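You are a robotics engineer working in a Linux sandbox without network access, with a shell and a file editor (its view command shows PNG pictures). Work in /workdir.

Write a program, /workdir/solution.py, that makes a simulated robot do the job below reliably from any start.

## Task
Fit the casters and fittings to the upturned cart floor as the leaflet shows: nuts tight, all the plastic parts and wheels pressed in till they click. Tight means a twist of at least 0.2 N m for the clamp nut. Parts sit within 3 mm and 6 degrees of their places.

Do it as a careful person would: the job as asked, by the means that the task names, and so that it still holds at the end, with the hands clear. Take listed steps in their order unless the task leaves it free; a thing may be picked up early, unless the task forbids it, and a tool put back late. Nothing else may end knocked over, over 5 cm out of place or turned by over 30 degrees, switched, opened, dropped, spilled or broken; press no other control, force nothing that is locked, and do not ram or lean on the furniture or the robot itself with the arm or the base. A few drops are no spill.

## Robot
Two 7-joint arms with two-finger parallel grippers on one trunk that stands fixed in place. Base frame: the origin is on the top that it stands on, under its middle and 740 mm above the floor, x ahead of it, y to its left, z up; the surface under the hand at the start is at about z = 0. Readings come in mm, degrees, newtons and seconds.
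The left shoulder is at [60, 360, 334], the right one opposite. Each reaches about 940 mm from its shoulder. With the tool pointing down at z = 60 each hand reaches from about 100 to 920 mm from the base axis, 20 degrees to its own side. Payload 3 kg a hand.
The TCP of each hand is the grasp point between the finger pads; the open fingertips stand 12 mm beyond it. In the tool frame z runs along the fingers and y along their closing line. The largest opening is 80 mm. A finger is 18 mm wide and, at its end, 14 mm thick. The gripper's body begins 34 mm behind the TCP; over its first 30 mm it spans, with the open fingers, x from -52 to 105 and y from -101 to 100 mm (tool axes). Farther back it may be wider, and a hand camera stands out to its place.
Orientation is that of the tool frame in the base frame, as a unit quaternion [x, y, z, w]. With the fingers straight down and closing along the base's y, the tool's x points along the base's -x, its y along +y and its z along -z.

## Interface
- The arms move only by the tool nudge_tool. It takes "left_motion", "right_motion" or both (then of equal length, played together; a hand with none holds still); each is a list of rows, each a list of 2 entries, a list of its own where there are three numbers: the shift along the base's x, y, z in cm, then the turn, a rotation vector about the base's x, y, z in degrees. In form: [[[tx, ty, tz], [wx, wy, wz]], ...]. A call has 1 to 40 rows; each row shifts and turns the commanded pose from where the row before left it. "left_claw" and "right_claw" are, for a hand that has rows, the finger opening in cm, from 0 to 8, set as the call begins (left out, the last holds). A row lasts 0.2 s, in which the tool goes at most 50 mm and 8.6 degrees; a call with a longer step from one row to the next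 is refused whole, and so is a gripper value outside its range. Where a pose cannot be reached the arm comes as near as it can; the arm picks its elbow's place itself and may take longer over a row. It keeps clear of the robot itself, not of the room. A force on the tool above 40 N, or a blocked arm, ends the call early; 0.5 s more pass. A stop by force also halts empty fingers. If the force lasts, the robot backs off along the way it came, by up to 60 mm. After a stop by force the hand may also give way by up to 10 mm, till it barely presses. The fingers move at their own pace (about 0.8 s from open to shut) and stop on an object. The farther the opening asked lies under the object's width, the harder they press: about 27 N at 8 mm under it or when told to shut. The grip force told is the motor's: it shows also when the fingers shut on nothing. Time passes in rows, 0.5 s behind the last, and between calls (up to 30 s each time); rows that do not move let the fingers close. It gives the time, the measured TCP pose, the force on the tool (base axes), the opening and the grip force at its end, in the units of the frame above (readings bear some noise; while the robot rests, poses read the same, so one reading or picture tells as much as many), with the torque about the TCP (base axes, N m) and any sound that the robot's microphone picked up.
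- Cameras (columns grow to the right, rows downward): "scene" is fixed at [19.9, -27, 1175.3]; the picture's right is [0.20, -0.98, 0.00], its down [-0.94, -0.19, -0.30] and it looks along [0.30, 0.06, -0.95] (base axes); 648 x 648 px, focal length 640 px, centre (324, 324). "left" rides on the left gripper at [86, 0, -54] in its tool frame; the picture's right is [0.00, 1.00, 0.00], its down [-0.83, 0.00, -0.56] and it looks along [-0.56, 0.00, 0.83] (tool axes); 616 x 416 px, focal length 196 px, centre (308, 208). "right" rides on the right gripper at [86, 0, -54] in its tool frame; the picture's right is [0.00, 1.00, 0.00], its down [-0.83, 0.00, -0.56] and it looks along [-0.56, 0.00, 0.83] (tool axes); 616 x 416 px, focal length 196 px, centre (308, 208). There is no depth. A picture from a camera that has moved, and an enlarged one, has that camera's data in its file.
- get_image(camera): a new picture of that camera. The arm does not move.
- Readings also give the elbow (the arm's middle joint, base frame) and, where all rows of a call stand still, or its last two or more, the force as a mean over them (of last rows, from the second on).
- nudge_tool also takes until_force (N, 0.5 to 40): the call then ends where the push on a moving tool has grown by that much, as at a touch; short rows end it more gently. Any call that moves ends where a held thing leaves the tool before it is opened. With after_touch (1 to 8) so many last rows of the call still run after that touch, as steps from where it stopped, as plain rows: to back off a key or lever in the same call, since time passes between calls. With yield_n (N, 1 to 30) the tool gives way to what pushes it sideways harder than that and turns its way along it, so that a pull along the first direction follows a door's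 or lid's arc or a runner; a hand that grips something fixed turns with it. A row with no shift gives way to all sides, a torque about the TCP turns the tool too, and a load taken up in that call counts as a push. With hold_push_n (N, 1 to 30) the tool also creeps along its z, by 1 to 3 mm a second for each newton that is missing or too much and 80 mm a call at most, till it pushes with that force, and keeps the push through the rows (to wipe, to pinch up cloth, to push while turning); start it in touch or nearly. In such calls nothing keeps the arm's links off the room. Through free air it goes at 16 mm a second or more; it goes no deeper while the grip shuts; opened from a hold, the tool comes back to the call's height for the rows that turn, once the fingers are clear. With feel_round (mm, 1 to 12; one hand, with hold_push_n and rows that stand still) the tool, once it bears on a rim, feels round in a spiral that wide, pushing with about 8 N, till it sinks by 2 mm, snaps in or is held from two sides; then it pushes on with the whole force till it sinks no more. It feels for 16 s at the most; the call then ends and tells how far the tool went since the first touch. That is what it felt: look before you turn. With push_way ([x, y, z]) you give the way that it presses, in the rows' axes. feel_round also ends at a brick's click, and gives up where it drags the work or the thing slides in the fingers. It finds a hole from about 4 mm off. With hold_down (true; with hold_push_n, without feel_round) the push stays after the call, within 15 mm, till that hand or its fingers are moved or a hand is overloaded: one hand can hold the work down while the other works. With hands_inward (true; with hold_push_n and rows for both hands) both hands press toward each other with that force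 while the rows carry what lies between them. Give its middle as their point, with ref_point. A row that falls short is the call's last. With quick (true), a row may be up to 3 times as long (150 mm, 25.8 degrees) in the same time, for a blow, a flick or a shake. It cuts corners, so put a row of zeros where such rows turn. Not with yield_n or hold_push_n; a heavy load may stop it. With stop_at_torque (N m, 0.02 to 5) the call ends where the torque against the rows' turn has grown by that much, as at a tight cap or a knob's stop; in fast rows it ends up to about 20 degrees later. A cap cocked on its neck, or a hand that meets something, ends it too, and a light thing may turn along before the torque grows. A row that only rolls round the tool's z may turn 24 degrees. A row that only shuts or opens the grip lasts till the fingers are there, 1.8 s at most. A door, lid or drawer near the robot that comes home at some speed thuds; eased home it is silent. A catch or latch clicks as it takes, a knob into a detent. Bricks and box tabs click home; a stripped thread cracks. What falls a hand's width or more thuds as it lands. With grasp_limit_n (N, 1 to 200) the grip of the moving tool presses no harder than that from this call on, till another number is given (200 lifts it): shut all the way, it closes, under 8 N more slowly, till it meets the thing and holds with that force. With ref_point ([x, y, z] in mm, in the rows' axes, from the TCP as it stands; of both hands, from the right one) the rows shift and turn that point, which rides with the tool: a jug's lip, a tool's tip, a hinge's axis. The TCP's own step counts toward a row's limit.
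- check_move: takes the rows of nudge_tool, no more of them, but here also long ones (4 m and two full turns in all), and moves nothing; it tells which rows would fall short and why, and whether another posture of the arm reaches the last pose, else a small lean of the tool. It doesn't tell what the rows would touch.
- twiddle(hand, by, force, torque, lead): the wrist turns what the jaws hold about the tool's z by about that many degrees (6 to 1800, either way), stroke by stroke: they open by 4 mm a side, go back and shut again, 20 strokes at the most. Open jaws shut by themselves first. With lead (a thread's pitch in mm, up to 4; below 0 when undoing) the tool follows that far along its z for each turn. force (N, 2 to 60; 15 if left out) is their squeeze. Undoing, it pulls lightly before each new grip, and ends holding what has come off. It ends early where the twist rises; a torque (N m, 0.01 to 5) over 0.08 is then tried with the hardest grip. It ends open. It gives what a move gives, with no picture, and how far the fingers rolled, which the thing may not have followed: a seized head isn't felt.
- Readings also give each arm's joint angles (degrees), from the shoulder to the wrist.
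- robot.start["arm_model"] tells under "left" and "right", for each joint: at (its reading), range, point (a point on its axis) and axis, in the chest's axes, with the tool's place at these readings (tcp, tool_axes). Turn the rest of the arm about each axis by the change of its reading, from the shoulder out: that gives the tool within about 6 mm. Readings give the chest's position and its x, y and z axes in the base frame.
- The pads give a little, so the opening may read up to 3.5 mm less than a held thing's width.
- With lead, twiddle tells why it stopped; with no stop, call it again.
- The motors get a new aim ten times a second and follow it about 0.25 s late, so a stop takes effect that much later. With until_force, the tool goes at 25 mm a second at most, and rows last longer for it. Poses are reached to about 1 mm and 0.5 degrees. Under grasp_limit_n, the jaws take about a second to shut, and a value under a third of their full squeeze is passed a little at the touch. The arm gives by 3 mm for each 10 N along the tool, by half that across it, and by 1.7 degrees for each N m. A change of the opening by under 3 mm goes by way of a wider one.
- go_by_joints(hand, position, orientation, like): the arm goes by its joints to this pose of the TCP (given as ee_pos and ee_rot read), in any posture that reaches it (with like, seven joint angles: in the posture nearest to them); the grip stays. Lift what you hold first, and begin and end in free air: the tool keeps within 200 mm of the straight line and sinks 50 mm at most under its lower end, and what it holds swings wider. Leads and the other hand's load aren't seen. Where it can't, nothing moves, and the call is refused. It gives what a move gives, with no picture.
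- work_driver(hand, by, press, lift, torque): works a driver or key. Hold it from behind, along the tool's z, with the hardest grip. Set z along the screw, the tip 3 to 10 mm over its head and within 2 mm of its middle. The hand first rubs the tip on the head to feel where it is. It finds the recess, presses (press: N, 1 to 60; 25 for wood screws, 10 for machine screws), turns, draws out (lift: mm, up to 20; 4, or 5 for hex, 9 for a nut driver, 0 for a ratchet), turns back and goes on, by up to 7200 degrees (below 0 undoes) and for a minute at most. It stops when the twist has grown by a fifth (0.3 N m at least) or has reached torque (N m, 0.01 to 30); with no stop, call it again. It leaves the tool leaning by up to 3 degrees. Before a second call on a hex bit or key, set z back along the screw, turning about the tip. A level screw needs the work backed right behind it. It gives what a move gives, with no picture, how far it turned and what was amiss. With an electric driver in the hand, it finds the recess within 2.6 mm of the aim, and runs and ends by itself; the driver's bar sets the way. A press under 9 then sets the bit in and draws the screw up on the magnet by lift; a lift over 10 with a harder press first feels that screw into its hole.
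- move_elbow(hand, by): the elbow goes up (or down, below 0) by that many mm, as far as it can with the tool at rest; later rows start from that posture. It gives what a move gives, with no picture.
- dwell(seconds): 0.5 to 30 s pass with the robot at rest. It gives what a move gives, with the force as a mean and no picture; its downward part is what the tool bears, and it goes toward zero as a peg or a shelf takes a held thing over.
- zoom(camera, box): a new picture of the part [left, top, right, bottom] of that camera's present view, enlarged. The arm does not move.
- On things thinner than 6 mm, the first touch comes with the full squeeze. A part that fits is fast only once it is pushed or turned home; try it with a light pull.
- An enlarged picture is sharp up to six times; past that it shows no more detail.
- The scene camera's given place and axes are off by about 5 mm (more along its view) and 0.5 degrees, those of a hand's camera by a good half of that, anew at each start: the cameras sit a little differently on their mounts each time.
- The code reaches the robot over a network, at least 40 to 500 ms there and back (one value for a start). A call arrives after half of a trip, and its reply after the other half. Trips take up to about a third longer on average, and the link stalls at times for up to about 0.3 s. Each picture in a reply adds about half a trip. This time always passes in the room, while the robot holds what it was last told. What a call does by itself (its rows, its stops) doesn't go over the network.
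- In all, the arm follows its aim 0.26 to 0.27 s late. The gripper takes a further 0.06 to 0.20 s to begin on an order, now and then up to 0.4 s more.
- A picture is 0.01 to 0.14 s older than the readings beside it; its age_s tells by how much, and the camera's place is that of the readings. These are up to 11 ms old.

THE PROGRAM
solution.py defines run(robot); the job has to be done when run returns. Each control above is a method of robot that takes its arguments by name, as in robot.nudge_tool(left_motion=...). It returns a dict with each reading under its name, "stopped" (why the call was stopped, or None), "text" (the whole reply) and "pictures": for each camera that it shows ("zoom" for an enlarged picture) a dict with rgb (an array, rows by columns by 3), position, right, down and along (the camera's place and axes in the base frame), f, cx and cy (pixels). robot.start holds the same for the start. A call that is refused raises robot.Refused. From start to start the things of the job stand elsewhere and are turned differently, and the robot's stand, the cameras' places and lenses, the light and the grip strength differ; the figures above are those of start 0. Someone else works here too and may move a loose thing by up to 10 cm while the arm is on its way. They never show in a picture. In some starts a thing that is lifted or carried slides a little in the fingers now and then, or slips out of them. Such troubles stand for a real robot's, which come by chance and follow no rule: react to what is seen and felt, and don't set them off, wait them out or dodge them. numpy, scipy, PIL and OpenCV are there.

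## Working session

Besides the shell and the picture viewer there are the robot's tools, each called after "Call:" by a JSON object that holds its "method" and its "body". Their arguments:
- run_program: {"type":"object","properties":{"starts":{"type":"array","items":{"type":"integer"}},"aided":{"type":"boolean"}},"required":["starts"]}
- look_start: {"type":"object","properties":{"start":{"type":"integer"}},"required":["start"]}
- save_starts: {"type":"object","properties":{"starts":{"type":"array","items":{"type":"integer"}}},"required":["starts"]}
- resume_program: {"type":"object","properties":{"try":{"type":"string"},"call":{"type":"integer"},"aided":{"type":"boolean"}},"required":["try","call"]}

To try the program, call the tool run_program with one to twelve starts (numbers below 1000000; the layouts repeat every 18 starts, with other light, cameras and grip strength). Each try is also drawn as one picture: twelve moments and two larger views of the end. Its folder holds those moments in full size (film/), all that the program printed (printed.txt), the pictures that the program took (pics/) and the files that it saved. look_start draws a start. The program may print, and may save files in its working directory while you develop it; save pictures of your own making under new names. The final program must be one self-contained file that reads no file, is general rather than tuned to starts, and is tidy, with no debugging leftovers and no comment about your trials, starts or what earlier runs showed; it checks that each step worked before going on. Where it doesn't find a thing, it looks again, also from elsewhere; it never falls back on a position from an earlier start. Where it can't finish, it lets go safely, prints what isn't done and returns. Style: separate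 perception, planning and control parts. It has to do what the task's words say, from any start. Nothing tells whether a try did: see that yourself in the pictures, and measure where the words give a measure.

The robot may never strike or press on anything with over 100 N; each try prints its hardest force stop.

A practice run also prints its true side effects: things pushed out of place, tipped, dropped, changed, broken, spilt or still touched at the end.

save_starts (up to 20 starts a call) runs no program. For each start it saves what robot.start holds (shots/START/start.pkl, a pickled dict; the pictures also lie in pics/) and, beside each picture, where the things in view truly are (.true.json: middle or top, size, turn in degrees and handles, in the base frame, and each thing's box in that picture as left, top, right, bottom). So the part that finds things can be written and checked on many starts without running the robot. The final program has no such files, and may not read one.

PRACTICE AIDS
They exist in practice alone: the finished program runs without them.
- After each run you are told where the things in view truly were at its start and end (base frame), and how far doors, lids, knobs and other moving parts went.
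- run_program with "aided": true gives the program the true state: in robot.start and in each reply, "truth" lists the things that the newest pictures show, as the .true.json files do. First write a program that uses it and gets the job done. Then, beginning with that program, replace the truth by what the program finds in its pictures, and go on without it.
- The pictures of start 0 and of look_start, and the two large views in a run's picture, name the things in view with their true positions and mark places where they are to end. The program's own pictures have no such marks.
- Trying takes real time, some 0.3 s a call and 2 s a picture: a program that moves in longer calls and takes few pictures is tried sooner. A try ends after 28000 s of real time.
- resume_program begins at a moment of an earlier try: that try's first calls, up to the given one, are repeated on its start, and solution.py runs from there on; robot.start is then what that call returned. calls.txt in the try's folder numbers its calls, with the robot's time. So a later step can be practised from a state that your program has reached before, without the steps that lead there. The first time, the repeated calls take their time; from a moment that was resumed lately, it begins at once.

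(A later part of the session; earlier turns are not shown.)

```bash
cd /workdir && cat src/20_vision.py
```

```text
# ======================================================================================================
# Perception
# ======================================================================================================

CAMERA_IN_TOOL = np.array([[0.0, -0.8269, -0.5624, 85.8], [1.0, 0.0, 0.0, 0.0],
                           [0.0, -0.5624, 0.8269, -53.5], [0.0, 0.0, 0.0, 1.0]])

PLAN_STEP = 2.0
PLAN = np.stack(np.meshgrid(np.arange(-20, 800, PLAN_STEP), np.arange(-780, 780, PLAN_STEP), indexing="ij"), axis=-1)


class Mount:
    """How a hand camera sits: its small offset from the place that its pictures give."""

    def __init__(self):
        self.error = np.zeros(6)
        self.correction = np.eye(4)
        self.table_colour = np.array([-0.17, 0.0, 4.7])

    def set(self, error):
        self.error = np.array(error)
        self.correction = shift(*error[:3]) @ turn(*error[3:])


def ramp(values, zero, one):
    return np.clip((values - zero) / (one - zero), 0, 1)


def colour_classes(rgb, mount):
    """How well (0 to 1) each pixel suits each class of colour. The blue of the table serves as the reference."""
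    red, green, blue = cv2.split(np.log(cv2.GaussianBlur(rgb, (0, 0), 0.7).astype(np.float32) + 4))
    channels = [red - blue, green - (red + blue) / 2, (red + green + blue) / 3]
    blueish = (channels[0] < -0.04) & (np.abs(channels[1]) < 0.07) & (channels[2] > 4)
    if blueish.mean() > 0.04:
        mount.table_colour = np.array([np.median(channel[blueish][::7]) for channel in channels])
    warm, lime, light = (channel - np.float32(usual) for channel, usual in zip(channels, mount.table_colour))
    tinted, grey = ramp(warm, 0.07, 0.17), ramp(np.abs(lime), 0.11, 0.07)
    hue = lime / np.maximum(warm, 0.3)
    return {
        "table": (1 - tinted) * grey * ramp(light, 0.6, 0.45),
        "pale": np.maximum(tinted, ramp(light, 0.45, 0.6)) * grey * ramp(warm, 0.68, 0.55) * ramp(light, -0.55, -0.3),
        "black": tinted * ramp(light, -0.2, -0.5),
        "red": ramp(warm, 0.4, 0.6) * ramp(hue, -0.13, -0.19) * ramp(light, -1.3, -1.0),
        "brown": ramp(warm, 0.4, 0.62) * ramp(hue, -0.19, -0.13) * ramp(hue, 0.07, 0.03) * ramp(light, -1.1, -0.8),
        "wood": ramp(warm, 0.3, 0.45) * ramp(hue, 0.0, 0.05) * ramp(hue, 0.22, 0.17) * ramp(light, -1.0, -0.7),
        "yellow": ramp(warm, 0.6, 0.85) * ramp(hue, 0.15, 0.21)}


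class View:
    """A picture of a hand camera. Pixel coordinates count from the middle of the first pixel."""

    def __init__(self, picture, mount, opening):
        self.rgb = np.ascontiguousarray(picture["rgb"])
        self.mount, self.opening = mount, opening
        self.given = frame([picture[key] for key in ("right", "down", "along")], picture["position"])
        self.tool = self.given @ inv(CAMERA_IN_TOOL)
        self.f = picture["f"]
        self.centre = np.array([picture["cx"], picture["cy"]]) - 0.5
        self.size = np.array(self.rgb.shape[1::-1])
        self._slopes, self._edge_maps, self._outlines = {}, {}, {}

    @property
    def pose(self):
        return self.given @ self.mount.correction

    @cached_property
    def colours(self):
        return colour_classes(self.rgb, self.mount)

    def local(self, points):
        pose = self.pose
        return (points - pose[:3, 3]) @ pose[:3, :3]

    def project(self, points):
        local = self.local(points)
        return self.centre + self.f * local[..., :2] / np.maximum(local[..., 2:], 1.0)

    def scale(self, point):
        """Pixels per mm at a point."""
        return self.f / max(self.local(point)[2], 1.0)

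    def at_height(self, pixels, z):
        """Where the rays through the pixels reach the height z."""
        pose = self.pose
        rays = np.concatenate([(pixels - self.centre) / self.f, np.ones_like(pixels[..., :1])], axis=-1) @ pose[:3, :3].T
        return pose[:3, 3] + rays * (z - pose[2, 3]) / np.minimum(rays[..., 2:], -1e-3)

    def holds(self, pixels, border=0):
        return np.all((pixels >= border) & (pixels <= self.size - 1 - border), axis=-1)

    def hidden(self, points, triangles):
        """Which of the points lie behind one of the triangles."""
        eye = self.pose[:3, 3]
        a, b, c = np.moveaxis(triangles - eye, 1, 0)
        sides = np.stack([np.cross(b, c), np.cross(c, a), np.cross(a, b)])
        volume = np.sum(a * sides[0], axis=1)
        sides = (sides[:, volume < -1e-6] / volume[volume < -1e-6, None]).astype(np.float32)
        u, v, w = sides @ (points - eye).T.astype(np.float32)
        return np.any((u >= 0) & (v >= 0) & (w >= 0) & (u + v + w > 1.004), axis=0)

    def silhouette(self, triangles, grow=0):
        mask = np.zeros(self.rgb.shape[:2], np.uint8)
        local = self.local(triangles)
        facing = np.sum(np.cross(local[:, 0], local[:, 1]) * local[:, 2], axis=1) < 0
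        triangles = triangles[facing & (local[..., 2].min(axis=1) > 5)]
        for corners in np.clip(self.project(triangles) * 8, -1e5, 1e5).round().astype(np.int32):
            cv2.fillConvexPoly(mask, corners, 1, shift=3)
        return (cv2.dilate(mask, np.ones((2 * grow + 1,) * 2, np.uint8)) if grow else mask) > 0

    def outline(self, thing):
        key = thing.kind, thing.pose.tobytes()
        if key not in self._outlines:
            self._outlines[key] = self.silhouette(thing.triangles, grow=2)
        return self._outlines[key]

    def plan_homography(self, z):
        """From (column, row) of the plan at the height z to pixels."""
        pose = self.pose
        lens = np.array([[self.f, 0, self.centre[0]], [0, self.f, self.centre[1]], [0, 0, 1]])
        return lens @ pose[:3, :3].T @ np.c_[[0, PLAN_STEP, 0], [PLAN_STEP, 0, 0], np.r_[PLAN[0, 0], z] - pose[:3, 3]]

    def slopes(self, blur):
        """The gradient of the three colours, scaled so that a step reads alike at every blur."""
        blur = max(0.7, round(blur * 2) / 2)
        if blur not in self._slopes:
            smooth = cv2.GaussianBlur(np.sqrt(self.rgb.astype(np.float32) + 8), (0, 0), blur)
            self._slopes[blur] = [cv2.Sobel(smooth, -1, dx, 1 - dx) * np.hypot(blur, 0.8) / 8 for dx in (1, 0)]
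        return self._slopes[blur]

    def edge_strength(self, pixels, normals, blur):
        """0 to 1: how clearly an edge runs through each pixel, square to its normal."""
        pixels = pixels.astype(np.float32)
        gx, gy = (cv2.remap(slope, pixels, None, cv2.INTER_LINEAR) for slope in self.slopes(blur))
        across = norm(gx * normals[..., :1] + gy * normals[..., 1:], axis=-1)
        along = norm(gy * normals[..., :1] - gx * normals[..., 1:], axis=-1)
        strength = np.maximum(across - along, 0)
        return strength / (strength + 0.3)

    def edge_maps(self, tolerance):
        """For eight directions of the normal: the clearest edge within the tolerance (pixels) of each pixel."""
        tolerance = max(1, round(tolerance))
        if tolerance not in self._edge_maps:
            gx, gy = self.slopes(min(tolerance / 3, 2.0))
            xx, xy, yy = ((a * b).sum(axis=2) for a, b in ((gx, gx), (gx, gy), (gy, gy)))
            maps = []
            for angle in np.arange(8) * np.pi / 8:
                c, s = np.float32(np.cos(angle)), np.float32(np.sin(angle))
                across = np.abs(c * c * xx + 2 * c * s * xy + s * s * yy)
                strength = np.maximum(np.sqrt(across) - 1.5 * np.sqrt(np.abs(xx + yy - across)), 0)
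                maps.append(cv2.dilate(strength / (strength + 0.3), np.ones((2 * tolerance + 1,) * 2, np.uint8)))
            self._edge_maps[tolerance] = np.array(maps, np.float16)
        return self._edge_maps[tolerance]

    def sample(self, image, pixels, *layer):
        """The image's values at the pixels; 0 outside the picture."""
        column, row = np.moveaxis(np.clip(pixels + 0.5, 0, self.size - 1).astype(int), -1, 0)
        return image[(*layer, row, column)] * self.holds(pixels)

    @cached_property
    def hand(self):
        return np.concatenate([apply(self.tool, PALM)] + [
            apply(self.tool @ turn(z=angle) @ shift(y=self.opening / 2), FINGER) for angle in (0, 180)])

    @cached_property
    def hand_mask(self):
        mask = self.silhouette(self.hand, grow=round(2 * self.f / 100))
        mask[max(0, int(self.centre[1] + 0.76 * self.f)):] = True
        return mask


def visible_edges(view, shape, pose, screens=None, most=400):
    """The edge points of a shape that a view shows, with their tangents, in the shape's own frame."""
    rays = shape.points - apply(inv(pose), view.pose[:3, 3])
    first, second = np.sum(rays * shape.first, axis=1) < 0, np.sum(rays * shape.second, axis=1) < 0
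    index = np.flatnonzero((first != second) | (shape.sharp & first))
    index = index[view.holds(view.project(apply(pose, shape.points[index])), 3)]
    if len(index) > most:
        index = index[np.linspace(0, len(index) - 1, most).astype(int)]
    triangles = apply(pose, shape.triangles)
    triangles = np.concatenate([triangles, view.hand] + ([] if screens is None else [screens]))
    index = index[~view.hidden(apply(pose, shape.points[index]), triangles)]
    return shape.points[index], shape.tangents[index]


def edge_pixels(view, pose, points, tangents):
    pixels = view.project(apply(pose, points))
    direction = unit(view.project(apply(pose, points + 0.2 * tangents)) - pixels)
    return pixels, direction[:, ::-1] * [-1, 1]


def match_edges(view, pixels, normals, reach):
    """For each model edge point, the way (pixels) along its normal to the picture's edge, and a weight."""
    offsets = np.linspace(-reach, reach, 21)
    strength = view.edge_strength(pixels[:, None] + offsets[:, None] * normals[:, None], normals[:, None], reach / 5)
    left, middle, right = strength[:, :-2], strength[:, 1:-1], strength[:, 2:]
    peaks = np.where((middle > left) & (middle >= right), middle, 0) * np.exp(-1.2 * (offsets[1:-1] / reach) ** 2)
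    best = np.arange(len(pixels)), peaks.argmax(axis=1)
    fraction = (left[best] - right[best]) / np.minimum(2 * (left[best] + right[best] - 2 * middle[best]), -1e-6)
    return offsets[1:-1][best[1]] + np.clip(fraction, -0.5, 0.5) * reach / 10, np.where(peaks[best] > 0, middle[best], 0)


def align(sights, spread, reaches, screens=None, most=400):
    """The parameters x for which the model edges lie on the pictures' edges.

    sights(x) lists (view, shape, pose), spread gives the usual size of each parameter, and reaches the
    distances (mm) over which edges are sought, one for each round.
    """
    x, spread = np.zeros(len(spread)), np.asarray(spread, float) + 1e-6
    for reach in reaches:
        matches = {}
        for number, (view, shape, pose) in enumerate(sights(x)):
            points, tangents = visible_edges(view, shape, pose, screens, most)
            if len(points) >= 8:
                pixels, normals = edge_pixels(view, pose, points, tangents)
                width = max(2.0, reach * view.scale(apply(pose, points.mean(axis=0))))
                way, weight = match_edges(view, pixels, normals, width)
                matches[number] = points, normals / width, pixels + way[:, None] * normals, weight
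        if not matches:
            break

        def misses(values):
            seen = sights(values)
            return np.concatenate([np.sum((seen[number][0].project(apply(seen[number][2], points)) - found) * normals, axis=1)
                                   for number, (points, normals, found, _) in matches.items()])

        miss = misses(x)
        jacobian = np.stack([(misses(x + step) - miss) / 0.01 for step in np.eye(len(x)) * 0.01], axis=1)
        trust, step = np.concatenate([match[3] for match in matches.values()]) ** 2, np.zeros(len(x))
        for tolerance in (0.8, 0.5, 0.3, 0.2, 0.2):
            weighted = jacobian.T * trust / (1 + ((miss + jacobian @ step) / tolerance) ** 2) ** 2
            prior = 1 / (spread ** 2 + (x + step) ** 2 / 4)
            step = -np.linalg.solve(weighted @ jacobian + np.diag(prior), weighted @ miss + prior * x)
        x = x + step
    sights(x)
    return x


def plan_of(views, image_of, z):
    """The images of the views laid on the plan at the height z; the view from most nearly above counts most."""
    total, weights = 0, 1e-6
    for view in views:
        warp, eye = view.plan_homography(z), view.pose
        seen, image = (cv2.warpPerspective(image.astype(np.float32), warp, PLAN.shape[1::-1], flags=cv2.WARP_INVERSE_MAP | 1)
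                       for image in (~view.hand_mask, image_of(view)))
        ahead = (PLAN - eye[:2, 3]) @ eye[:2, 2] > eye[2, 3] * eye[2, 2]
        weight = seen * ahead * (np.sum((PLAN - eye[:2, 3]) ** 2, axis=2) / eye[2, 3] ** 2 + 1) ** -3
        total, weights = total + weight * image, weights + weight
    return (total / weights).astype(np.float32)


def table_region(views):
    """The cells of the plan that belong to this table; the things on the tables beside it are other people's."""
    blue = ndimage.binary_opening(plan_of(views, lambda view: view.colours["table"], 0) > 0.6, np.ones((7, 7)))
    labels, _ = ndimage.label(blue)
    sizes = np.bincount(labels.ravel())
    rows, columns = np.nonzero(blue & (sizes > 0.1 * sizes[1:].max(initial=0))[labels])
    region = np.zeros(PLAN.shape[:2], np.uint8)
    if len(rows):
        cv2.fillConvexPoly(region, cv2.convexHull(np.c_[columns, rows].astype(np.int32)), 1)
    return ndimage.binary_erosion(region, iterations=7)


class Search:
    """Looks for things of one kind in some views, leaving aside what the known things explain."""

    def __init__(self, views, kind, known):
        self.views, self.kind, self.known = views, kind, known
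        self._evidence = {}

    def evidence(self, view):
        """From -1 (another colour) over 0 (hidden or explained) to 1 (the kind's colour), for each pixel."""
        if view not in self._evidence:
            match = np.max([view.colours[colour] for colour in self.kind.colours], axis=0)
            evidence = match + np.max([match] + [view.colours[colour] for colour in self.kind.trim], axis=0) - 1
            for thing in self.known:
                area = view.outline(thing)
                theirs = np.max([view.colours[colour][area] for colour in thing.kind.colours + thing.kind.trim], axis=0)
                evidence[area] = match[area] = match[area] * ramp(theirs, 0.4, 0.1)
            self._evidence[view] = np.where(view.hand_mask, 0, evidence).astype(np.float32)
        return self._evidence[view]

    def screens(self, point):
        """The triangles of the known things that may hide something at a point."""
        near = [thing.triangles for thing in self.known
                if norm(thing.middle - point) < thing.kind.shape.radius + self.kind.shape.radius + 25]
        return np.concatenate(near) if near else None

    def has_room(self, pose):
        thing = Thing(self.kind, pose)
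        return not any(thing.overlaps(other) for other in self.known if other.kind not in (FLOOR, ARM_FOOT))

    def best_views(self, point, most=3):
        def worth(view):
            pixels = view.project(point + min(self.kind.shape.radius, 60) * 0.7 * circle(1, 0, sides=6))
            return view.sample(~view.hand_mask, pixels).mean() ** 2 * view.scale(point) * unit(view.pose[:3, 3] - point)[2]
        ranked = sorted(self.views, key=worth, reverse=True)[:most]
        return [view for view in ranked if worth(view) > 0.25 * worth(ranked[0])]

    def quality(self, views, pose, screens, details=()):
        """0 to 1: how well the edges and the colour in the views suit the thing at a pose."""
        shape, sums = self.kind.shape, np.zeros(5)
        for view in views:
            points, tangents = map(np.concatenate, zip(*(visible_edges(view, each, pose, screens, 250) for each in [shape, *details])))
            if len(points) < 8:
                continue
            scale = view.scale(apply(pose, shape.middle))
            pixels, normals = edge_pixels(view, pose, points, tangents)
            offsets = np.linspace(-1, 1, 3)[:, None] * max(0.6, 0.3 * scale)
            edges = view.edge_strength(pixels[:, None] + offsets * normals[:, None], normals[:, None], scale / 4).max(axis=1)
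            outline = view.silhouette(apply(pose, shape.triangles))
            border = cv2.dilate(outline.view(np.uint8), np.ones((3, 3)), iterations=int(3 + 2 * scale)) > cv2.dilate(
                outline.view(np.uint8), np.ones((3, 3)), iterations=2)
            inside, outside = self.evidence(view)[outline], self.evidence(view)[border]
            if len(inside) and len(outside):
                sums += len(points) * scale * np.array([1, edges.mean(), np.maximum(inside, 0).mean(),
                                                        max(np.abs(inside).mean(), 0.5), np.maximum(outside, 0).mean()])
        _, edges, coloured, telling, spilt = sums / max(sums[0], 1e-9)
        return edges * (coloured / max(telling, 1e-9)) * (1 - 0.7 * spilt)

    def guesses(self, views, point, radius, heights, screens):
        """Rough poses near a point, the best one for each way of lying, height and heading."""
        shape = self.kind.shape
        step = max(2.0, radius / 7)
        grid = np.arange(-radius, radius + 0.1, step)
        offsets = np.array([(x, y) for x in grid for y in grid if np.hypot(x, y) <= radius + 0.1])
        skin_points = shape.skin[np.linspace(0, len(shape.skin) - 1, 50).astype(int)]
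        for number, rest in enumerate(self.kind.rests):
            yaw_step = np.clip(np.degrees(2 * step / shape.radius), 3, 15)
            for z, yaw in itertools.product(heights, np.arange(0, self.kind.period(rest), yaw_step)
                                            if self.kind.period(rest) > 15 else [0]):
                pose = shift(point[0], point[1], z) @ turn(z=yaw) @ rest
                edge_sum, colour_sum, count = 0, 0, 0
                for view in views:
                    points, tangents = visible_edges(view, shape, pose, screens, 110)
                    if len(points) < 8:
                        continue
                    normals = edge_pixels(view, pose, points, tangents)[1]
                    spots = apply(pose, np.concatenate([points, skin_points]))
                    pixels = view.project(spots)
                    pixels = pixels + np.tensordot(offsets, [view.project(spots + axis) - pixels for axis in np.eye(3)[:2]], 1)
                    direction = np.round(np.arctan2(normals[:, 1], normals[:, 0]) * 8 / np.pi).astype(int) % 8
                    maps = view.edge_maps(0.6 * step * view.scale(np.r_[point[:2], 15]))
                    edge_sum += view.sample(maps, pixels[:, :len(points)], direction).sum(axis=1, dtype=float)
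                    colour_sum += view.sample(self.evidence(view), pixels[:, len(points):]).mean(axis=1) * len(points)
                    count += len(points)
                if count:
                    scores = edge_sum / count * (1 + colour_sum / count)
                    yield scores.max(), number, shift(*offsets[scores.argmax()]) @ pose

    def refine(self, views, pose, screens, reach=3.0, rise=0.0):
        shape = self.kind.shape
        middle = apply(pose, shape.middle)
        reaches = np.geomspace(reach, max(0.6, min(reach, 2 / views[0].scale(middle))), 4)
        step = align(lambda x: [(view, shape, moved(pose, np.r_[x[:3], 0, 0, x[3]], middle)) for view in views],
                     [reach, reach, rise, 5], reaches, screens, 250)
        return moved(pose, np.r_[step[:3], 0, 0, step[3]], middle)

    def near(self, point, radius, heights=(0.0,)):
        """(quality, pose) of the best fit whose middle lies about within a radius of a point."""
        point = np.r_[point[:2], heights[-1] + self.kind.shape.middle[2]]
        views, screens = self.best_views(point), self.screens(point)
        ranked = sorted(self.guesses(views[:2], point, radius, heights, screens), key=lambda guess: -guess[0])
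        fits, tried = [(0.0, None)], []
        for score, number, pose in ranked:
            alike = [other for way, other in tried if way == number]
            if score < 0.7 * ranked[0][0] or len(alike) >= 3 or any(
                    angle_between(pose[:2, :3].ravel(), other[:2, :3].ravel()) < 20 and abs(pose[2, 3] - other[2, 3]) < 1
                    for other in alike):
                continue
            tried.append((number, pose))
            pose = self.refine(views, pose, screens, max(3.0, radius / 5))
            if self.has_room(pose):
                fits.append((self.quality(views, pose, screens) * (0.95 if number else 1), pose))
        return max(fits, key=lambda fit: fit[0])

    def spots(self, most, region=None):
        """Places on the table whose colour suggests the kind, the likeliest first."""
        shape = self.kind.shape
        plans = [plan_of(self.views, self.evidence, z) for z in ((shape.middle[2], shape.middle[2] + 16) if shape.radius < 45 else (5,))]
        best = np.full(PLAN.shape[:2], -1, np.float32)
        half = int(shape.radius / PLAN_STEP) + 7
        rest = self.kind.rests[0]
        for yaw in np.arange(0, self.kind.period(rest), 15 if shape.radius < 100 else 5):
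            footprint = np.zeros((2 * half + 1,) * 2, np.uint8)
            for corners in apply(turn(z=yaw) @ rest, shape.triangles)[..., 1::-1] / PLAN_STEP + half:
                cv2.fillConvexPoly(footprint, corners.round().astype(np.int32), 1)
            border = cv2.dilate(footprint, np.ones((11, 11))) - cv2.dilate(footprint, np.ones((5, 5)))
            template = footprint / footprint.sum() - 0.5 * border / border.sum()
            for plan in plans:
                best = np.maximum(best, cv2.filter2D(plan, -1, template.astype(np.float32), borderType=cv2.BORDER_CONSTANT))
        if region is not None:
            best[~region] = -1
        spots = []
        while len(spots) < most and best.max() > 0.1:
            spots.append(PLAN[np.unravel_index(best.argmax(), best.shape)])
            best[norm(PLAN - spots[-1], axis=2) < min(shape.radius, 30) + 3] = -1
        return spots


def calibrate(views, floor):
    """Sets the mounts of both cameras from their views of the floor and of the fingers; gives the floor's true pose."""
    mounts = list(dict.fromkeys(view.mount for view in views))
    errors = [mount.error for mount in mounts]

    def sights(x):
        for number, (mount, error) in enumerate(zip(mounts, errors)):
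            mount.set(error + x[3 + 8 * number:9 + 8 * number])
        seen = [(view, FLOOR_FACE, moved(floor, np.r_[x[:2], 0, 0, 0, x[2]])) for view in views]
        for view, (number, side) in itertools.product(views, enumerate((1, -1))):
            play = x[9 + 8 * mounts.index(view.mount) + number]
            seen.append((view, STRIPE_MARKS[number], view.tool @ shift(y=side * view.opening / 2 + play)))
        return seen

    x = align(sights, [3, 3, 0.5] + [3, 3, 3, 0.3, 0.3, 0.3, 0.3, 0.3] * len(mounts), (6, 5, 4, 3, 2, 1.5, 1, 1))
    return moved(floor, np.r_[x[:2], 0, 0, 0, x[2]])


def supports(known, point):
    """The heights at which something may stand near a point."""
    heights = [0.0]
    for thing in known:
        local = apply(inv(thing.pose), np.r_[point[:2], 0])[:2]
        corners = thing.kind.shape.corners
        if thing.kind in (BLOCK, FLOOR) and np.all((local > corners[:, :2].min(axis=0)) & (local < corners[:, :2].max(axis=0))):
            heights = [8.0, 16.0] if thing.kind is BLOCK else [0.0, FLOOR_TOP]
    return heights


def find_station(views, region):
    """The floor and the other large things on the table."""
    known = [Thing(ARM_FOOT, shift(60, y)) for y in (360, -360)] + [Thing(POST_FOOT, shift())]
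    for kind, radius in ((FLOOR, 20), (LEAFLET, 42), (BLOCK, 20), (STRIPS, 20), (CARTON, 42)):
        search = Search(views, kind, known)
        fits = [search.near(spot, radius) for spot in search.spots(2, ndimage.binary_dilation(region, iterations=30))]
        quality, pose = max(fits, key=lambda fit: fit[0], default=(0, None))
        if quality > 0.35:
            known += [Thing(kind, pose)] + [Thing(BATTENS, pose)] * (kind is FLOOR)
    return known


def find_parts(views, known, kind, count, region):
    """Up to count more things of a kind, each with the quality of its fit."""
    if not count:
        return []
    search = Search(views, kind, known)
    fits = [search.near(spot, 20 if kind.shape.radius > 45 else 12, supports(known, spot)) for spot in search.spots(count + 5, region)]
    found = []
    for quality, pose in sorted(fits, key=lambda fit: -fit[0]):
        if quality > 0.05 and len(found) < count + 1:
            thing = Thing(kind, pose)
            if not any(thing.overlaps(other) or norm(thing.middle - other.middle) < 12 for _, other in found):
                found.append((quality, thing))
    return found


def find_in_hand(view, kind, expected):
    """(quality, pose in the tool's frame) of a held part. It can slide and swivel between the pads, but little else."""
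    def fit_from(start):
        def held(x):
            return view.tool @ moved(start, x, np.zeros(3))
        step = align(lambda x: [(view, shape, held(x)) for shape in [kind.shape, *kind.details]],
                     [1.5, 0.5, 0.7, 0.3, 1.5, 0.5], (5, 4, 3, 2, 1.2, 0.8, 0.6, 0.6))
        return Search([view], kind, []).quality([view], held(step), None, kind.details), inv(view.tool) @ held(step)

    best = max((fit_from(shift(x) @ expected) for x in (0, -3, 3)), key=lambda fit: fit[0])
    if best[0] < 0.55:
        for x, z, swivel in itertools.product((0, -6, 6), (0, 5), (0, -5, 5, -12, 12, -20, 20)):
            best = max(best, fit_from(shift(x, 0, z + 6) @ turn(y=swivel) @ shift(z=-6) @ expected), key=lambda fit: fit[0])
    return best
```

```bash
cd /workdir && cat src/30_planning.py
```

```text
# ======================================================================================================
# Planning
# ======================================================================================================

FINGER_POINTS, BODY_POINTS = surface(FINGER, 3.5), surface(HAND_BODY, 12)
PITCHES = (0, 10, -10, 20, -20, 30, -30, 40, -35, 50, 60, 70)
TALLEST_PART = 50.0
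FITS = ((6.0, 4, 0), (3.5, 2, 5), (2.0, 1, 16))      # the play of each finger, the margin round it, the cost


def finger_points(opening, shut_to=None):
    """Points on both fingers, also where they sweep as they shut."""
    points = FINGER_POINTS + [0, opening / 2, 0]
    if shut_to is not None:
        points = np.r_[points, FINGER_POINTS[FINGER_POINTS[:, 1] < 1] + [0, shut_to / 2, 0]]
    return np.r_[points, points * [1, -1, 1]]


def between(start, end, shift_step, turn_step):
    """Evenly spaced poses after start, up to end."""
    step = step_between(start, end)
    count = max(1, int(np.ceil(max(norm(step[:3]) / shift_step, norm(step[3:]) / turn_step))))
    return [moved(start, step * (number + 1) / count) for number in range(count)]


def traced(poses, shift_step, turn_step):
    return np.array([poses[0]] + [pose for start, end in zip(poses, poses[1:]) for pose in between(start, end, shift_step, turn_step)])


def thinned(poses):
    """As few of the poses as rows of full length allow."""
    steps = np.array([step_between(start, end) for start, end in zip(poses, poses[1:])])
    stride = max(1, int(1 / max(norm(steps[:, :3], axis=1).max() / 45, norm(steps[:, 3:], axis=1).max() / 8, 1e-3)))
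    return poses[:0:-stride][::-1]


class Room:
    """A map of heights. What is clear of it can also come and go straight from above."""
    CORNER, SIZE = (-150, -950), (1100, 1900)

    def __init__(self, solids):
        triangles = np.concatenate(solids)
        heights = np.zeros(self.SIZE, np.float32)
        corners = ((triangles[..., :2] - self.CORNER)[..., ::-1] * 8).round().astype(np.int32)
        tops = triangles[..., 2].max(axis=1)
        for index in np.argsort(tops):
            cv2.fillConvexPoly(heights, corners[index], float(tops[index]), shift=3)
        self._maps = {0: heights}

    def heights(self, points, margin):
        """The highest thing within a margin of each point."""
        if margin not in self._maps:
            square = round(0.41 * margin)
            self._maps[margin] = cv2.dilate(cv2.dilate(self._maps[0], np.ones((2 * square + 1,) * 2)),
                                            cv2.getStructuringElement(cv2.MORPH_CROSS, (3, 3)), iterations=margin - square)
        rows, columns = ((points[..., axis] + (0.5 - self.CORNER[axis])).astype(np.int32) for axis in (0, 1))
        return self._maps[margin].take(rows * self.SIZE[1] + columns, mode="clip")

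    def clear(self, poses, points, margin, headroom):
        """Which of the poses keep all the points, given in the pose's frame, clear."""
        free = np.ones(len(poses), bool)
        poses, points = poses[:, :3].astype(np.float32), np.c_[points, np.ones(len(points))].astype(np.float32)
        for sample in (points[::32], points[::6], points):
            left = np.flatnonzero(free)
            for index in np.array_split(left, 1 + len(left) * len(sample) // 50000):
                world = (poses[index] @ sample.T).swapaxes(1, 2)
                free[index] = np.all(world[..., 2] > self.heights(world, margin) + headroom, axis=1)
        return free


ROBOT_ROOM = Room([lathe([(radius, 1500), (0, 1500)], x, y) for x, y, radius in ((60, 360, 103.5), (60, -360, 103.5), (0, 0, 35.5))])


class Arm:
    """The kinematics of one arm. A posture is a row of seven joint angles."""
    EASY = np.array([0.0, 10.0, 0.0, 118.0, 0.0, 52.0, 0.0])

    def __init__(self, start, hand):
        model = start["arm_model"][hand]
        chest = frame(start["chest axes"], start["chest position"])
        self.at, (self.low, self.high) = np.array(model["at"]), np.array(model["range"], float).T
        self.axes, self.pivots = np.array(model["axis"]) @ chest[:3, :3].T, apply(chest, model["point"])
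        self.tool = chest @ frame(model["tool_axes"], model["tcp"])
        self.twists = np.zeros((7, 4, 4))
        self.twists[:, :3, :3] = np.cross(np.eye(3), self.axes[:, None])
        self.twists[:, :3, 3] = np.cross(self.pivots, self.axes)

    def forward(self, postures):
        """The tool's pose, the joints' axes and the joints' pivots for each posture."""
        angles = np.radians(postures - self.at).T[..., None, None]
        twists = self.twists[:, None]
        links = np.stack(list(itertools.accumulate(np.eye(4) + np.sin(angles) * twists + (1 - np.cos(angles)) * twists @ twists,
                                                   np.matmul)), axis=1)
        lines = links[..., :3, :3] @ np.stack([self.axes, self.pivots], axis=2)
        return links[:, -1] @ self.tool, lines[..., 0], lines[..., 1] + links[..., :3, 3]

    def solve(self, poses, seeds=None):
        """Postures with the elbow up that reach the poses, and the room (degrees) that each has to the nearest limit."""
        if seeds is None:
            seeds = np.tile(self.EASY, (len(poses), 1))
            bearing = heading((poses[:, :3, 3] - 200 * poses[:, :3, 2] - self.pivots[0]).T)
            seeds[:, 0] = bearing * np.sign(self.axes[0, 2])
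            seeds[:, 6] = (heading(poses[:, :3, 1].T) - 90 - bearing) * np.sign(self.axes[6, 2])
        postures, middle = np.array(seeds, float), (self.low + self.high) / 2
        for _ in range(20):
            postures[:, :6] = np.clip(postures[:, :6], self.low[:6], self.high[:6])
            tools, axes, pivots = self.forward(postures)
            miss = np.c_[(poses - tools)[:, :3, 3] / 300, np.cross(tools[:, :3, :3], poses[:, :3, :3], axis=1).sum(axis=2) / 2][..., None]
            jacobian = np.concatenate([np.cross(axes, tools[:, None, :3, 3] - pivots) / 300, axes], axis=2).swapaxes(1, 2)
            drift = np.radians(middle - postures)[..., None] * np.array([0, 0, 0.3, 0, 0.05, 0, 0])[:, None]
            step = drift + jacobian.swapaxes(1, 2) @ np.linalg.solve(jacobian @ jacobian.swapaxes(1, 2) + 1e-3 * np.eye(6),
                                                                     miss - jacobian @ drift)
            postures += np.degrees(step[..., 0] / np.maximum(1, np.abs(step).max(axis=1) / 0.35))
        postures[:, 6] = (postures[:, 6] - middle[6] + 180) % 360 + middle[6] - 180
        slack = np.minimum(postures - self.low, self.high - postures).min(axis=1)
        return postures, np.where(norm(miss[..., 0], axis=1) < 0.01, slack, -1)

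    def clear(self, room, postures):
        """Which of the postures keep the forearm and the wrist clear."""
        tools, _, pivots = self.forward(postures)
        points = np.concatenate([np.linspace(pivots[:, 3], pivots[:, 5], 5, axis=1), apply(tools, [(0, 0, -207)])], axis=1)
        return np.all(points[..., 2] > room.heights(points, 75) + 70, axis=1)


def grips_on(thing, holds):
    """The tool poses that take a thing by the holds, and what each costs for being shallow or off balance."""
    poses, costs = [np.zeros((0, 4, 4))], [np.zeros(0)]
    balance = apply(thing.pose, thing.kind.balance)
    for hold, side in itertools.product(holds, (1, -1)):
        axis = side * thing.pose[:3, :3] @ hold.axis
        if abs(axis[2]) > 0.25:
            continue
        patch, down = apply(thing.pose, hold.patch), unit(axis * axis[2] - UP)
        for pitch in PITCHES:
            tool = frame([np.cross(axis, down), axis, down], patch.mean(axis=0)) @ turn(y=pitch)
            local = apply(inv(tool), patch)
            sideways = np.arange(-5, 6) * 4.0
            offsets = np.array([(x, 0, local[:, 2].min() + depth - FINGER_TIP) for depth in np.arange(3, 22, 1.5)
                                for x in sideways[np.abs(sideways) < np.abs(local[:, 0]).max() + 4.5]])
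            x, _, z = np.moveaxis(local - offsets[:, None], -1, 0)
            touched = (np.abs(x) < PAD_HALF_WIDTH - 1) & (z > PAD_ROOT) & (z < FINGER_TIP - 0.4)
            count = np.maximum(touched.sum(axis=1), 1)
            contact = touched @ patch / count[:, None]
            good = count >= 0.24 * count.max()
            cost = (hold.cost + 5 * (count.max() / count - 1) + 0.5 * np.abs((touched * x).sum(axis=1) / count)
                    + 0.25 * norm((contact - balance)[:, :2], axis=1) + 0.02 * np.abs(offsets[:, 0]))
            tools = np.tile(tool, (len(offsets), 1, 1))
            tools[:, :3, 3] = apply(tool, offsets)
            poses.append(tools[good])
            costs.append(cost[good])
    return np.concatenate(poses), np.concatenate(costs)


def lean_of(poses):
    return np.degrees(np.arccos(np.clip(-poses[..., 2, 2], -1, 1)))


@dataclass
class Goal:
    """The poses at which a part may be let go, with what each costs."""
    poses: np.ndarray
    costs: np.ndarray
    lean: float = 75.0                               # the most that the hand may lean there
    exact: bool = False                              # rules out the rough holds


@dataclass
class Transfer:
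    """How a part is taken from where it lies to a target."""
    cost: float
    hand: str
    grip: np.ndarray                                 # the tool in the part's frame
    width: float
    play: float                                      # of each finger as the part is taken
    way_out: list                                    # where the part goes, in its own frame, before it can be lifted
    target: np.ndarray
    release_play: float


class Planner:
    def __init__(self, start):
        self.arms = {hand: Arm(start, hand) for hand in HANDS}
        self.region = np.ones(PLAN.shape[:2], bool)
        self.surroundings = []
        self.shunned = []                            # (hand, pose) that turned out not to work
        self._postures, self._room = {}, (None, None)

    def set_table(self, region):
        """Takes note of the table, of the wall behind it and of the tables beside it, whose things are not looked at."""
        (_, right), (back, left) = PLAN[region].min(axis=0), PLAN[region].max(axis=0)
        self.region = region
        self.surroundings = [box((back + 20, 940), (-940, 940), (0, 900)),
                             box((0, 940), (left + 50, 940), (0, 125)), box((0, 940), (-940, right - 50), (0, 125))]

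    def room(self, things):
        key = [(thing.kind, thing.pose.tobytes()) for thing in things]
        if key != self._room[0]:
            self._room = key, Room(self.surroundings + [thing.triangles for thing in things])
        return self._room[1]

    def reach_cost(self, hand, room, poses):
        """What it costs the arm to reach each pose from above; infinite where it can't."""
        if not len(poses):
            return np.zeros(0)
        keys = np.c_[poses[:, :3, 1:3].reshape(-1, 6) * 20, poses[:, :3, 3] / 25].round().astype(int)
        arm, keys = self.arms[hand], [(hand, key.tobytes()) for key in keys]
        new = {key: pose for key, pose in zip(keys, poses) if key not in self._postures}
        if new:
            postures, slack = arm.solve(np.array(list(new.values())))
            slack = np.minimum(slack, arm.solve(shift(z=70) @ np.array(list(new.values())), postures)[1])
            self._postures.update(zip(new, np.c_[postures, slack]))
        solved = np.array([self._postures[key] for key in keys])
        postures, slack = solved[:, :7], solved[:, 7]
        costs = np.where((slack > 4) & arm.clear(room, postures),
                         0.02 * np.maximum(30 - slack, 0) ** 2 + 0.02 * np.abs(postures[:, [0, 2, 4]]).sum(axis=1), np.inf)
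        other_shoulder = self.arms[HANDS[hand == "left"]].pivots[0, :2]
        costs += 0.15 * np.maximum(350 - norm((poses[:, :2, 3] - 100 * poses[:, :2, 2]) - other_shoulder, axis=1), 0)
        for other in [pose for name, pose in self.shunned if name == hand]:
            costs[(norm(rotation_of(poses @ inv(other)), axis=1) < 18) & (norm((poses - other)[:, :3, 3], axis=1) < 40)] += 40
        return costs

    @staticmethod
    def body_clear(room, poses):
        free = room.clear(poses, BODY_POINTS, 7, 4)
        free[free] = ROBOT_ROOM.clear(poses[free], BODY_POINTS, 0, 0)
        return free

    def fit_cost(self, room, poses, width):
        """What it costs the hand to fit in at each pose, and the play that its fingers can have there."""
        costs, plays = np.full(len(poses), np.inf), np.zeros(len(poses))
        index = np.arange(len(poses))
        for number, (play, margin, cost) in enumerate(FITS[::-1]):
            index = index[room.clear(poses[index], finger_points(width + 2 * play, width), margin, 0.7 + margin / 2)]
            if number == 0:
                index = index[self.body_clear(room, poses[index])]
            costs[index], plays[index] = cost + 0.15 * lean_of(poses[index]), play
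        return costs, plays

    def ways_out(self, thing, others):
        """The ways (lists of poses) by which a part can come from under the floor; one empty way if it lies free."""
        floor = next(other for other in others if other.kind is FLOOR)
        plate, points = Room([floor.triangles]), surface(thing.kind.shape.triangles, 4)
        if thing.middle[2] > FLOOR_TOP + 5 or plate.clear(thing.pose[None], points, 1, -3)[0]:
            return [[]]
        below = Room([other.triangles for other in others if other is not floor])
        ways = [[shift(*(length * direction)) @ thing.pose] for length in (6, 12, 20, 30, 45, 60, 80, 110, 150)
                for direction in circle(1, 0)]
        hole = floor.pose[:3, 3]
        for side in (1, -1) if norm((thing.middle - hole)[:2]) < HOLE_RADIUS else ():
            reach = thing.kind.shape.corners[:, 1].max()
            end = shift(*(hole - thing.middle)[:2]) @ thing.pose @ shift(y=-side * (reach + 8))
            way = [shift(z=angle / 30) @ end @ turn(x=side * angle) @ shift(y=side * reach) for angle in range(0, 41, 8)]
            ends = apply(way[-1], [(0, -reach, 1), (0, reach, 1)])
            ways.append(way + [shift(*(hole - ends.mean(axis=0))[:2]) @ way[-1]])

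        def passes(way):
            world = apply(traced([thing.pose] + way, 4, 4), points)
            under = (world[..., 2] < FLOOR_UNDERSIDE + 0.5) | (world[..., 2] > plate.heights(world, 0) - 1)
            bumps = np.sum(~under | (world[..., 2] < below.heights(world, 1) - 2), axis=1)
            return bumps[-1] == 0 and bumps.max() <= bumps[0]
        ends_free = plate.clear(np.array([way[-1] for way in ways]), points, 3, -3)
        return list(itertools.islice((way for way, free in zip(ways, ends_free) if free and passes(way)), 4)) or [[]]

    def transfer(self, thing, others, goal, favoured=None, limit=np.inf):
        """The cheapest Transfer of a part to a goal, if there is one that costs less than the limit."""
        room, itself = self.room(others), Room([thing.triangles])
        ways, best = self.ways_out(thing, others), None
        holds = [hold for hold in thing.kind.holds if not (hold.rough and goal.exact)]
        for width in sorted({hold.width for hold in holds}):
            picks, costs = grips_on(thing, [hold for hold in holds if hold.width == width])
            least = costs + 0.15 * lean_of(picks)
            for chunk in np.array_split(np.argsort(least), 1 + len(costs) // 500):
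                if not len(chunk) or least[chunk[0]] > limit - 3:
                    break
                chunk = chunk[itself.clear(picks[chunk], finger_points(width + 12, width + 7), 1, 1)
                              & itself.clear(picks[chunk], BODY_POINTS, 7, 3)]
                for plan in self._pair(thing, room, picks[chunk], costs[chunk], width, ways, goal):
                    plan.cost += 3 * (plan.hand != favoured)
                    if plan.cost < limit:
                        best, limit = plan, plan.cost
        return best

    def _pair(self, thing, room, picks, costs, width, ways, goal):
        """For each hand, the best combination of one of the picks with one of the goal's poses."""
        fit, plays = self.fit_cost(room, picks, width)
        grips, way_numbers = inv(thing.pose) @ picks, np.full(len(picks), -1)
        for number, way in enumerate(ways):
            index = np.flatnonzero(np.isfinite(fit) & (way_numbers < 0))
            for pose in traced([thing.pose] + way, 6, 6)[1:]:
                tools = pose @ grips[index]
                index = index[room.clear(tools, finger_points(width), 2, 0.7) & self.body_clear(room, tools)]
            way_numbers[index] = number
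        for hand in HANDS:
            index = np.flatnonzero(way_numbers >= 0)
            pick_costs = costs[index] + fit[index] + 2 * way_numbers[index] + self.reach_cost(hand, room, picks[index])
            index, pick_costs = index[np.isfinite(pick_costs)], pick_costs[np.isfinite(pick_costs)]
            places = (goal.poses @ grips[index, None]).reshape(-1, 4, 4)
            totals = (pick_costs[:, None] + goal.costs).ravel()
            usable = np.flatnonzero((lean_of(places) < goal.lean) & (np.abs(places[:, 2, 1]) < 0.3))
            place_costs, release_plays = self.fit_cost(room, places[usable], width)
            place_costs[np.isfinite(place_costs)] += self.reach_cost(hand, room, places[usable][np.isfinite(place_costs)])
            if np.isfinite(place_costs).any():
                best = np.argmin(totals[usable] + place_costs)
                pick, target = index[usable[best] // len(goal.poses)], goal.poses[usable[best] % len(goal.poses)]
                yield Transfer(totals[usable[best]] + place_costs[best], hand, grips[pick], width, plays[pick],
                               [inv(thing.pose) @ pose for pose in ways[way_numbers[pick]]], target, release_plays[best])

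    def resting_places(self, thing, others, rest, away_from=None):
        """Poses in one way of lying, on the roomiest parts of the table near a part."""
        room, kind = self.room(others), thing.kind
        spare = ndimage.distance_transform_edt(self.region & (room.heights(PLAN, 2) < 1)) * PLAN_STEP
        worth = (np.minimum(spare, 110) - 0.03 * norm(PLAN - thing.middle[:2], axis=2)
                 - 0.3 * np.maximum(np.abs(PLAN[..., 0] - 450) - 130, 0))
        if away_from is not None:
            worth[norm(PLAN - away_from[:2], axis=2) < 250] = -np.inf
        poses = []
        for _ in range(6):
            spot = PLAN[np.unravel_index(worth.argmax(), worth.shape)]
            worth[norm(PLAN - spot, axis=2) < 70] = -np.inf
            period = kind.period(kind.rests[rest])
            poses += [shift(*spot) @ turn(z=yaw) @ kind.rests[rest] for yaw in range(0, period, 45)]
        return np.array(poses)[room.clear(np.array(poses), kind.shape.skin, 15, -1)]

    @staticmethod
    def set_down(kind, places):
        """The goal of leaving a part at one of the places. On its side it may be let go aslant and drop flat."""
        poses, costs = [], []
        for number, place in enumerate(places):
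            for yaw, slant in itertools.product((0, 15, -15), (0, 22, -22)) if kind.lie(place) else [(0, 0)]:
                pose = moved(place @ turn(x=slant), np.r_[0, 0, 0, 0, 0, yaw])
                pose[2, 3] -= apply(pose, kind.shape.corners)[:, 2].min()
                poses += list(pose @ kind.likes)
                costs += [0.3 * number + 0.3 * abs(slant)] * len(kind.likes)
        return Goal(np.array(poses), np.array(costs))

    def next_move(self, thing, others, goal, favoured=None):
        """(Transfer, whether it ends at the goal). Where the direct way is poor or shut, it leads to a stopover."""
        kind, goals = thing.kind, [goal]
        plan = self.transfer(thing, others, goal, favoured)
        if plan and plan.cost < 42:
            return plan, True
        limit, direct = plan.cost - 10 if plan else np.inf, plan
        for rest in (0, 2)[:1 + (kind.lie(thing.pose) > 0)]:
            good = list(itertools.islice((place for place in self.resting_places(thing, others, rest) if any(
                self.transfer(Thing(kind, place), others, each, limit=min(limit, 42)) for each in goals)), 4))
            if good:
                goals.append(self.set_down(kind, good))
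                plan = self.transfer(thing, others, goals[-1], favoured, limit + 10)
                if plan:
                    return plan, False
        return direct, True

    def move_aside(self, thing, others, away_from=None, favoured=None):
        """A Transfer that takes a part out of the way, or None."""
        for rest in sorted({0, thing.kind.lie(thing.pose)}):
            places = self.resting_places(thing, others, rest, away_from)
            plan = self.transfer(thing, others, self.set_down(thing.kind, places), favoured) if len(places) else None
            if plan:
                return plan
        return None

    def put_down(self, hand, thing, others, grip, width):
        """Tool poses at which a hand can leave the part that it holds on the table, the best first."""
        room, places = self.room(others), [*self.resting_places(thing, others, thing.kind.lie(thing.pose))]
        tools = self.set_down(thing.kind, places).poses.reshape(-1, 4, 4) @ grip
        tools = tools[(lean_of(tools) < 75) & (np.abs(tools[:, 2, 1]) < 0.3)]
        costs = self.fit_cost(room, tools, width)[0] + self.reach_cost(hand, room, tools)
        return [tools[index] for index in np.argsort(costs)[:3] if np.isfinite(costs[index])]

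    def blockers(self, thing, others, goal):
        """The loose parts that have to go before a part can be moved on."""
        def possible(gone):
            return self.next_move(thing, [other for other in others if other not in gone], goal)[0]
        distances = {other: min(norm(other.middle - place) for place in (thing.middle, goal.poses[0, :3, 3]))
                     - other.kind.shape.radius for other in others if other.kind in PARTS and not other.fitted}
        gone = sorted((other for other in distances if distances[other] < 150), key=distances.get)
        if not possible(gone):
            return []
        for other in gone[::-1]:
            if possible([each for each in gone if each is not other]):
                gone.remove(other)
        return gone

    def fits(self, things, pose, width):
        """Whether there is just room for a hand that holds something of that width."""
        room = self.room(things)
        return room.clear(pose[None], finger_points(width + 2), 0, 0)[0] and room.clear(pose[None], BODY_POINTS, 3, 2)[0]

    def stance(self, things, poses, costs, opening, margin, favoured, hands=HANDS):
        """(hand, pose) for the cheapest of the poses that an empty hand can take."""
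        room = self.room(things)
        free = room.clear(poses, finger_points(opening), margin, margin / 2) & self.body_clear(room, poses)
        totals = np.array([costs[free] + self.reach_cost(hand, room, poses[free]) + 5 * (hand != favoured) for hand in hands])
        if not np.isfinite(totals).any():
            raise Trouble("there is no room for the hand")
        hand, best = np.unravel_index(totals.argmin(), totals.shape)
        return hands[hand], poses[free][best]

    def routes(self, hand, things, posture, start, goal, points):
        """Ways over everything from above start to above goal, the lowest first.

        They lie between the straight line and the arc that the tool makes when all the joints turn evenly.
        """
        arm, room = self.arms[hand], self.room(things)
        points, seeds = np.r_[points, BODY_POINTS], np.array([posture, arm.solve(goal[None])[0][0]])
        for level, straightness in itertools.product((0, 70, 85, 100, 115, 135, 170, 220, 280, 350, 420), (0.7, 0.3, 0)):
            ends = np.array([shift(z=max(level - pose[2, 3], 0)) @ pose for pose in (start, goal)])
            postures = np.linspace(*arm.solve(ends, seeds)[0], 25)
            poses = arm.forward(postures)[0]
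            poses[:, :3, 3] += (np.linspace(*ends[:, :3, 3], 25) - poses[:, :3, 3]) * [straightness, straightness, 1]
            poses[[0, -1]] = ends
            high = norm(ends[0, :2, 3] - ends[1, :2, 3]) < 40 or apply(poses, points)[..., 2].min() > TALLEST_PART + 5
            if high and room.clear(poses, points, 12, 10).all():
                postures, slack = arm.solve(poses, postures)
                if slack[1:].min() > 0 and arm.clear(room, postures).all():
                    yield poses
```

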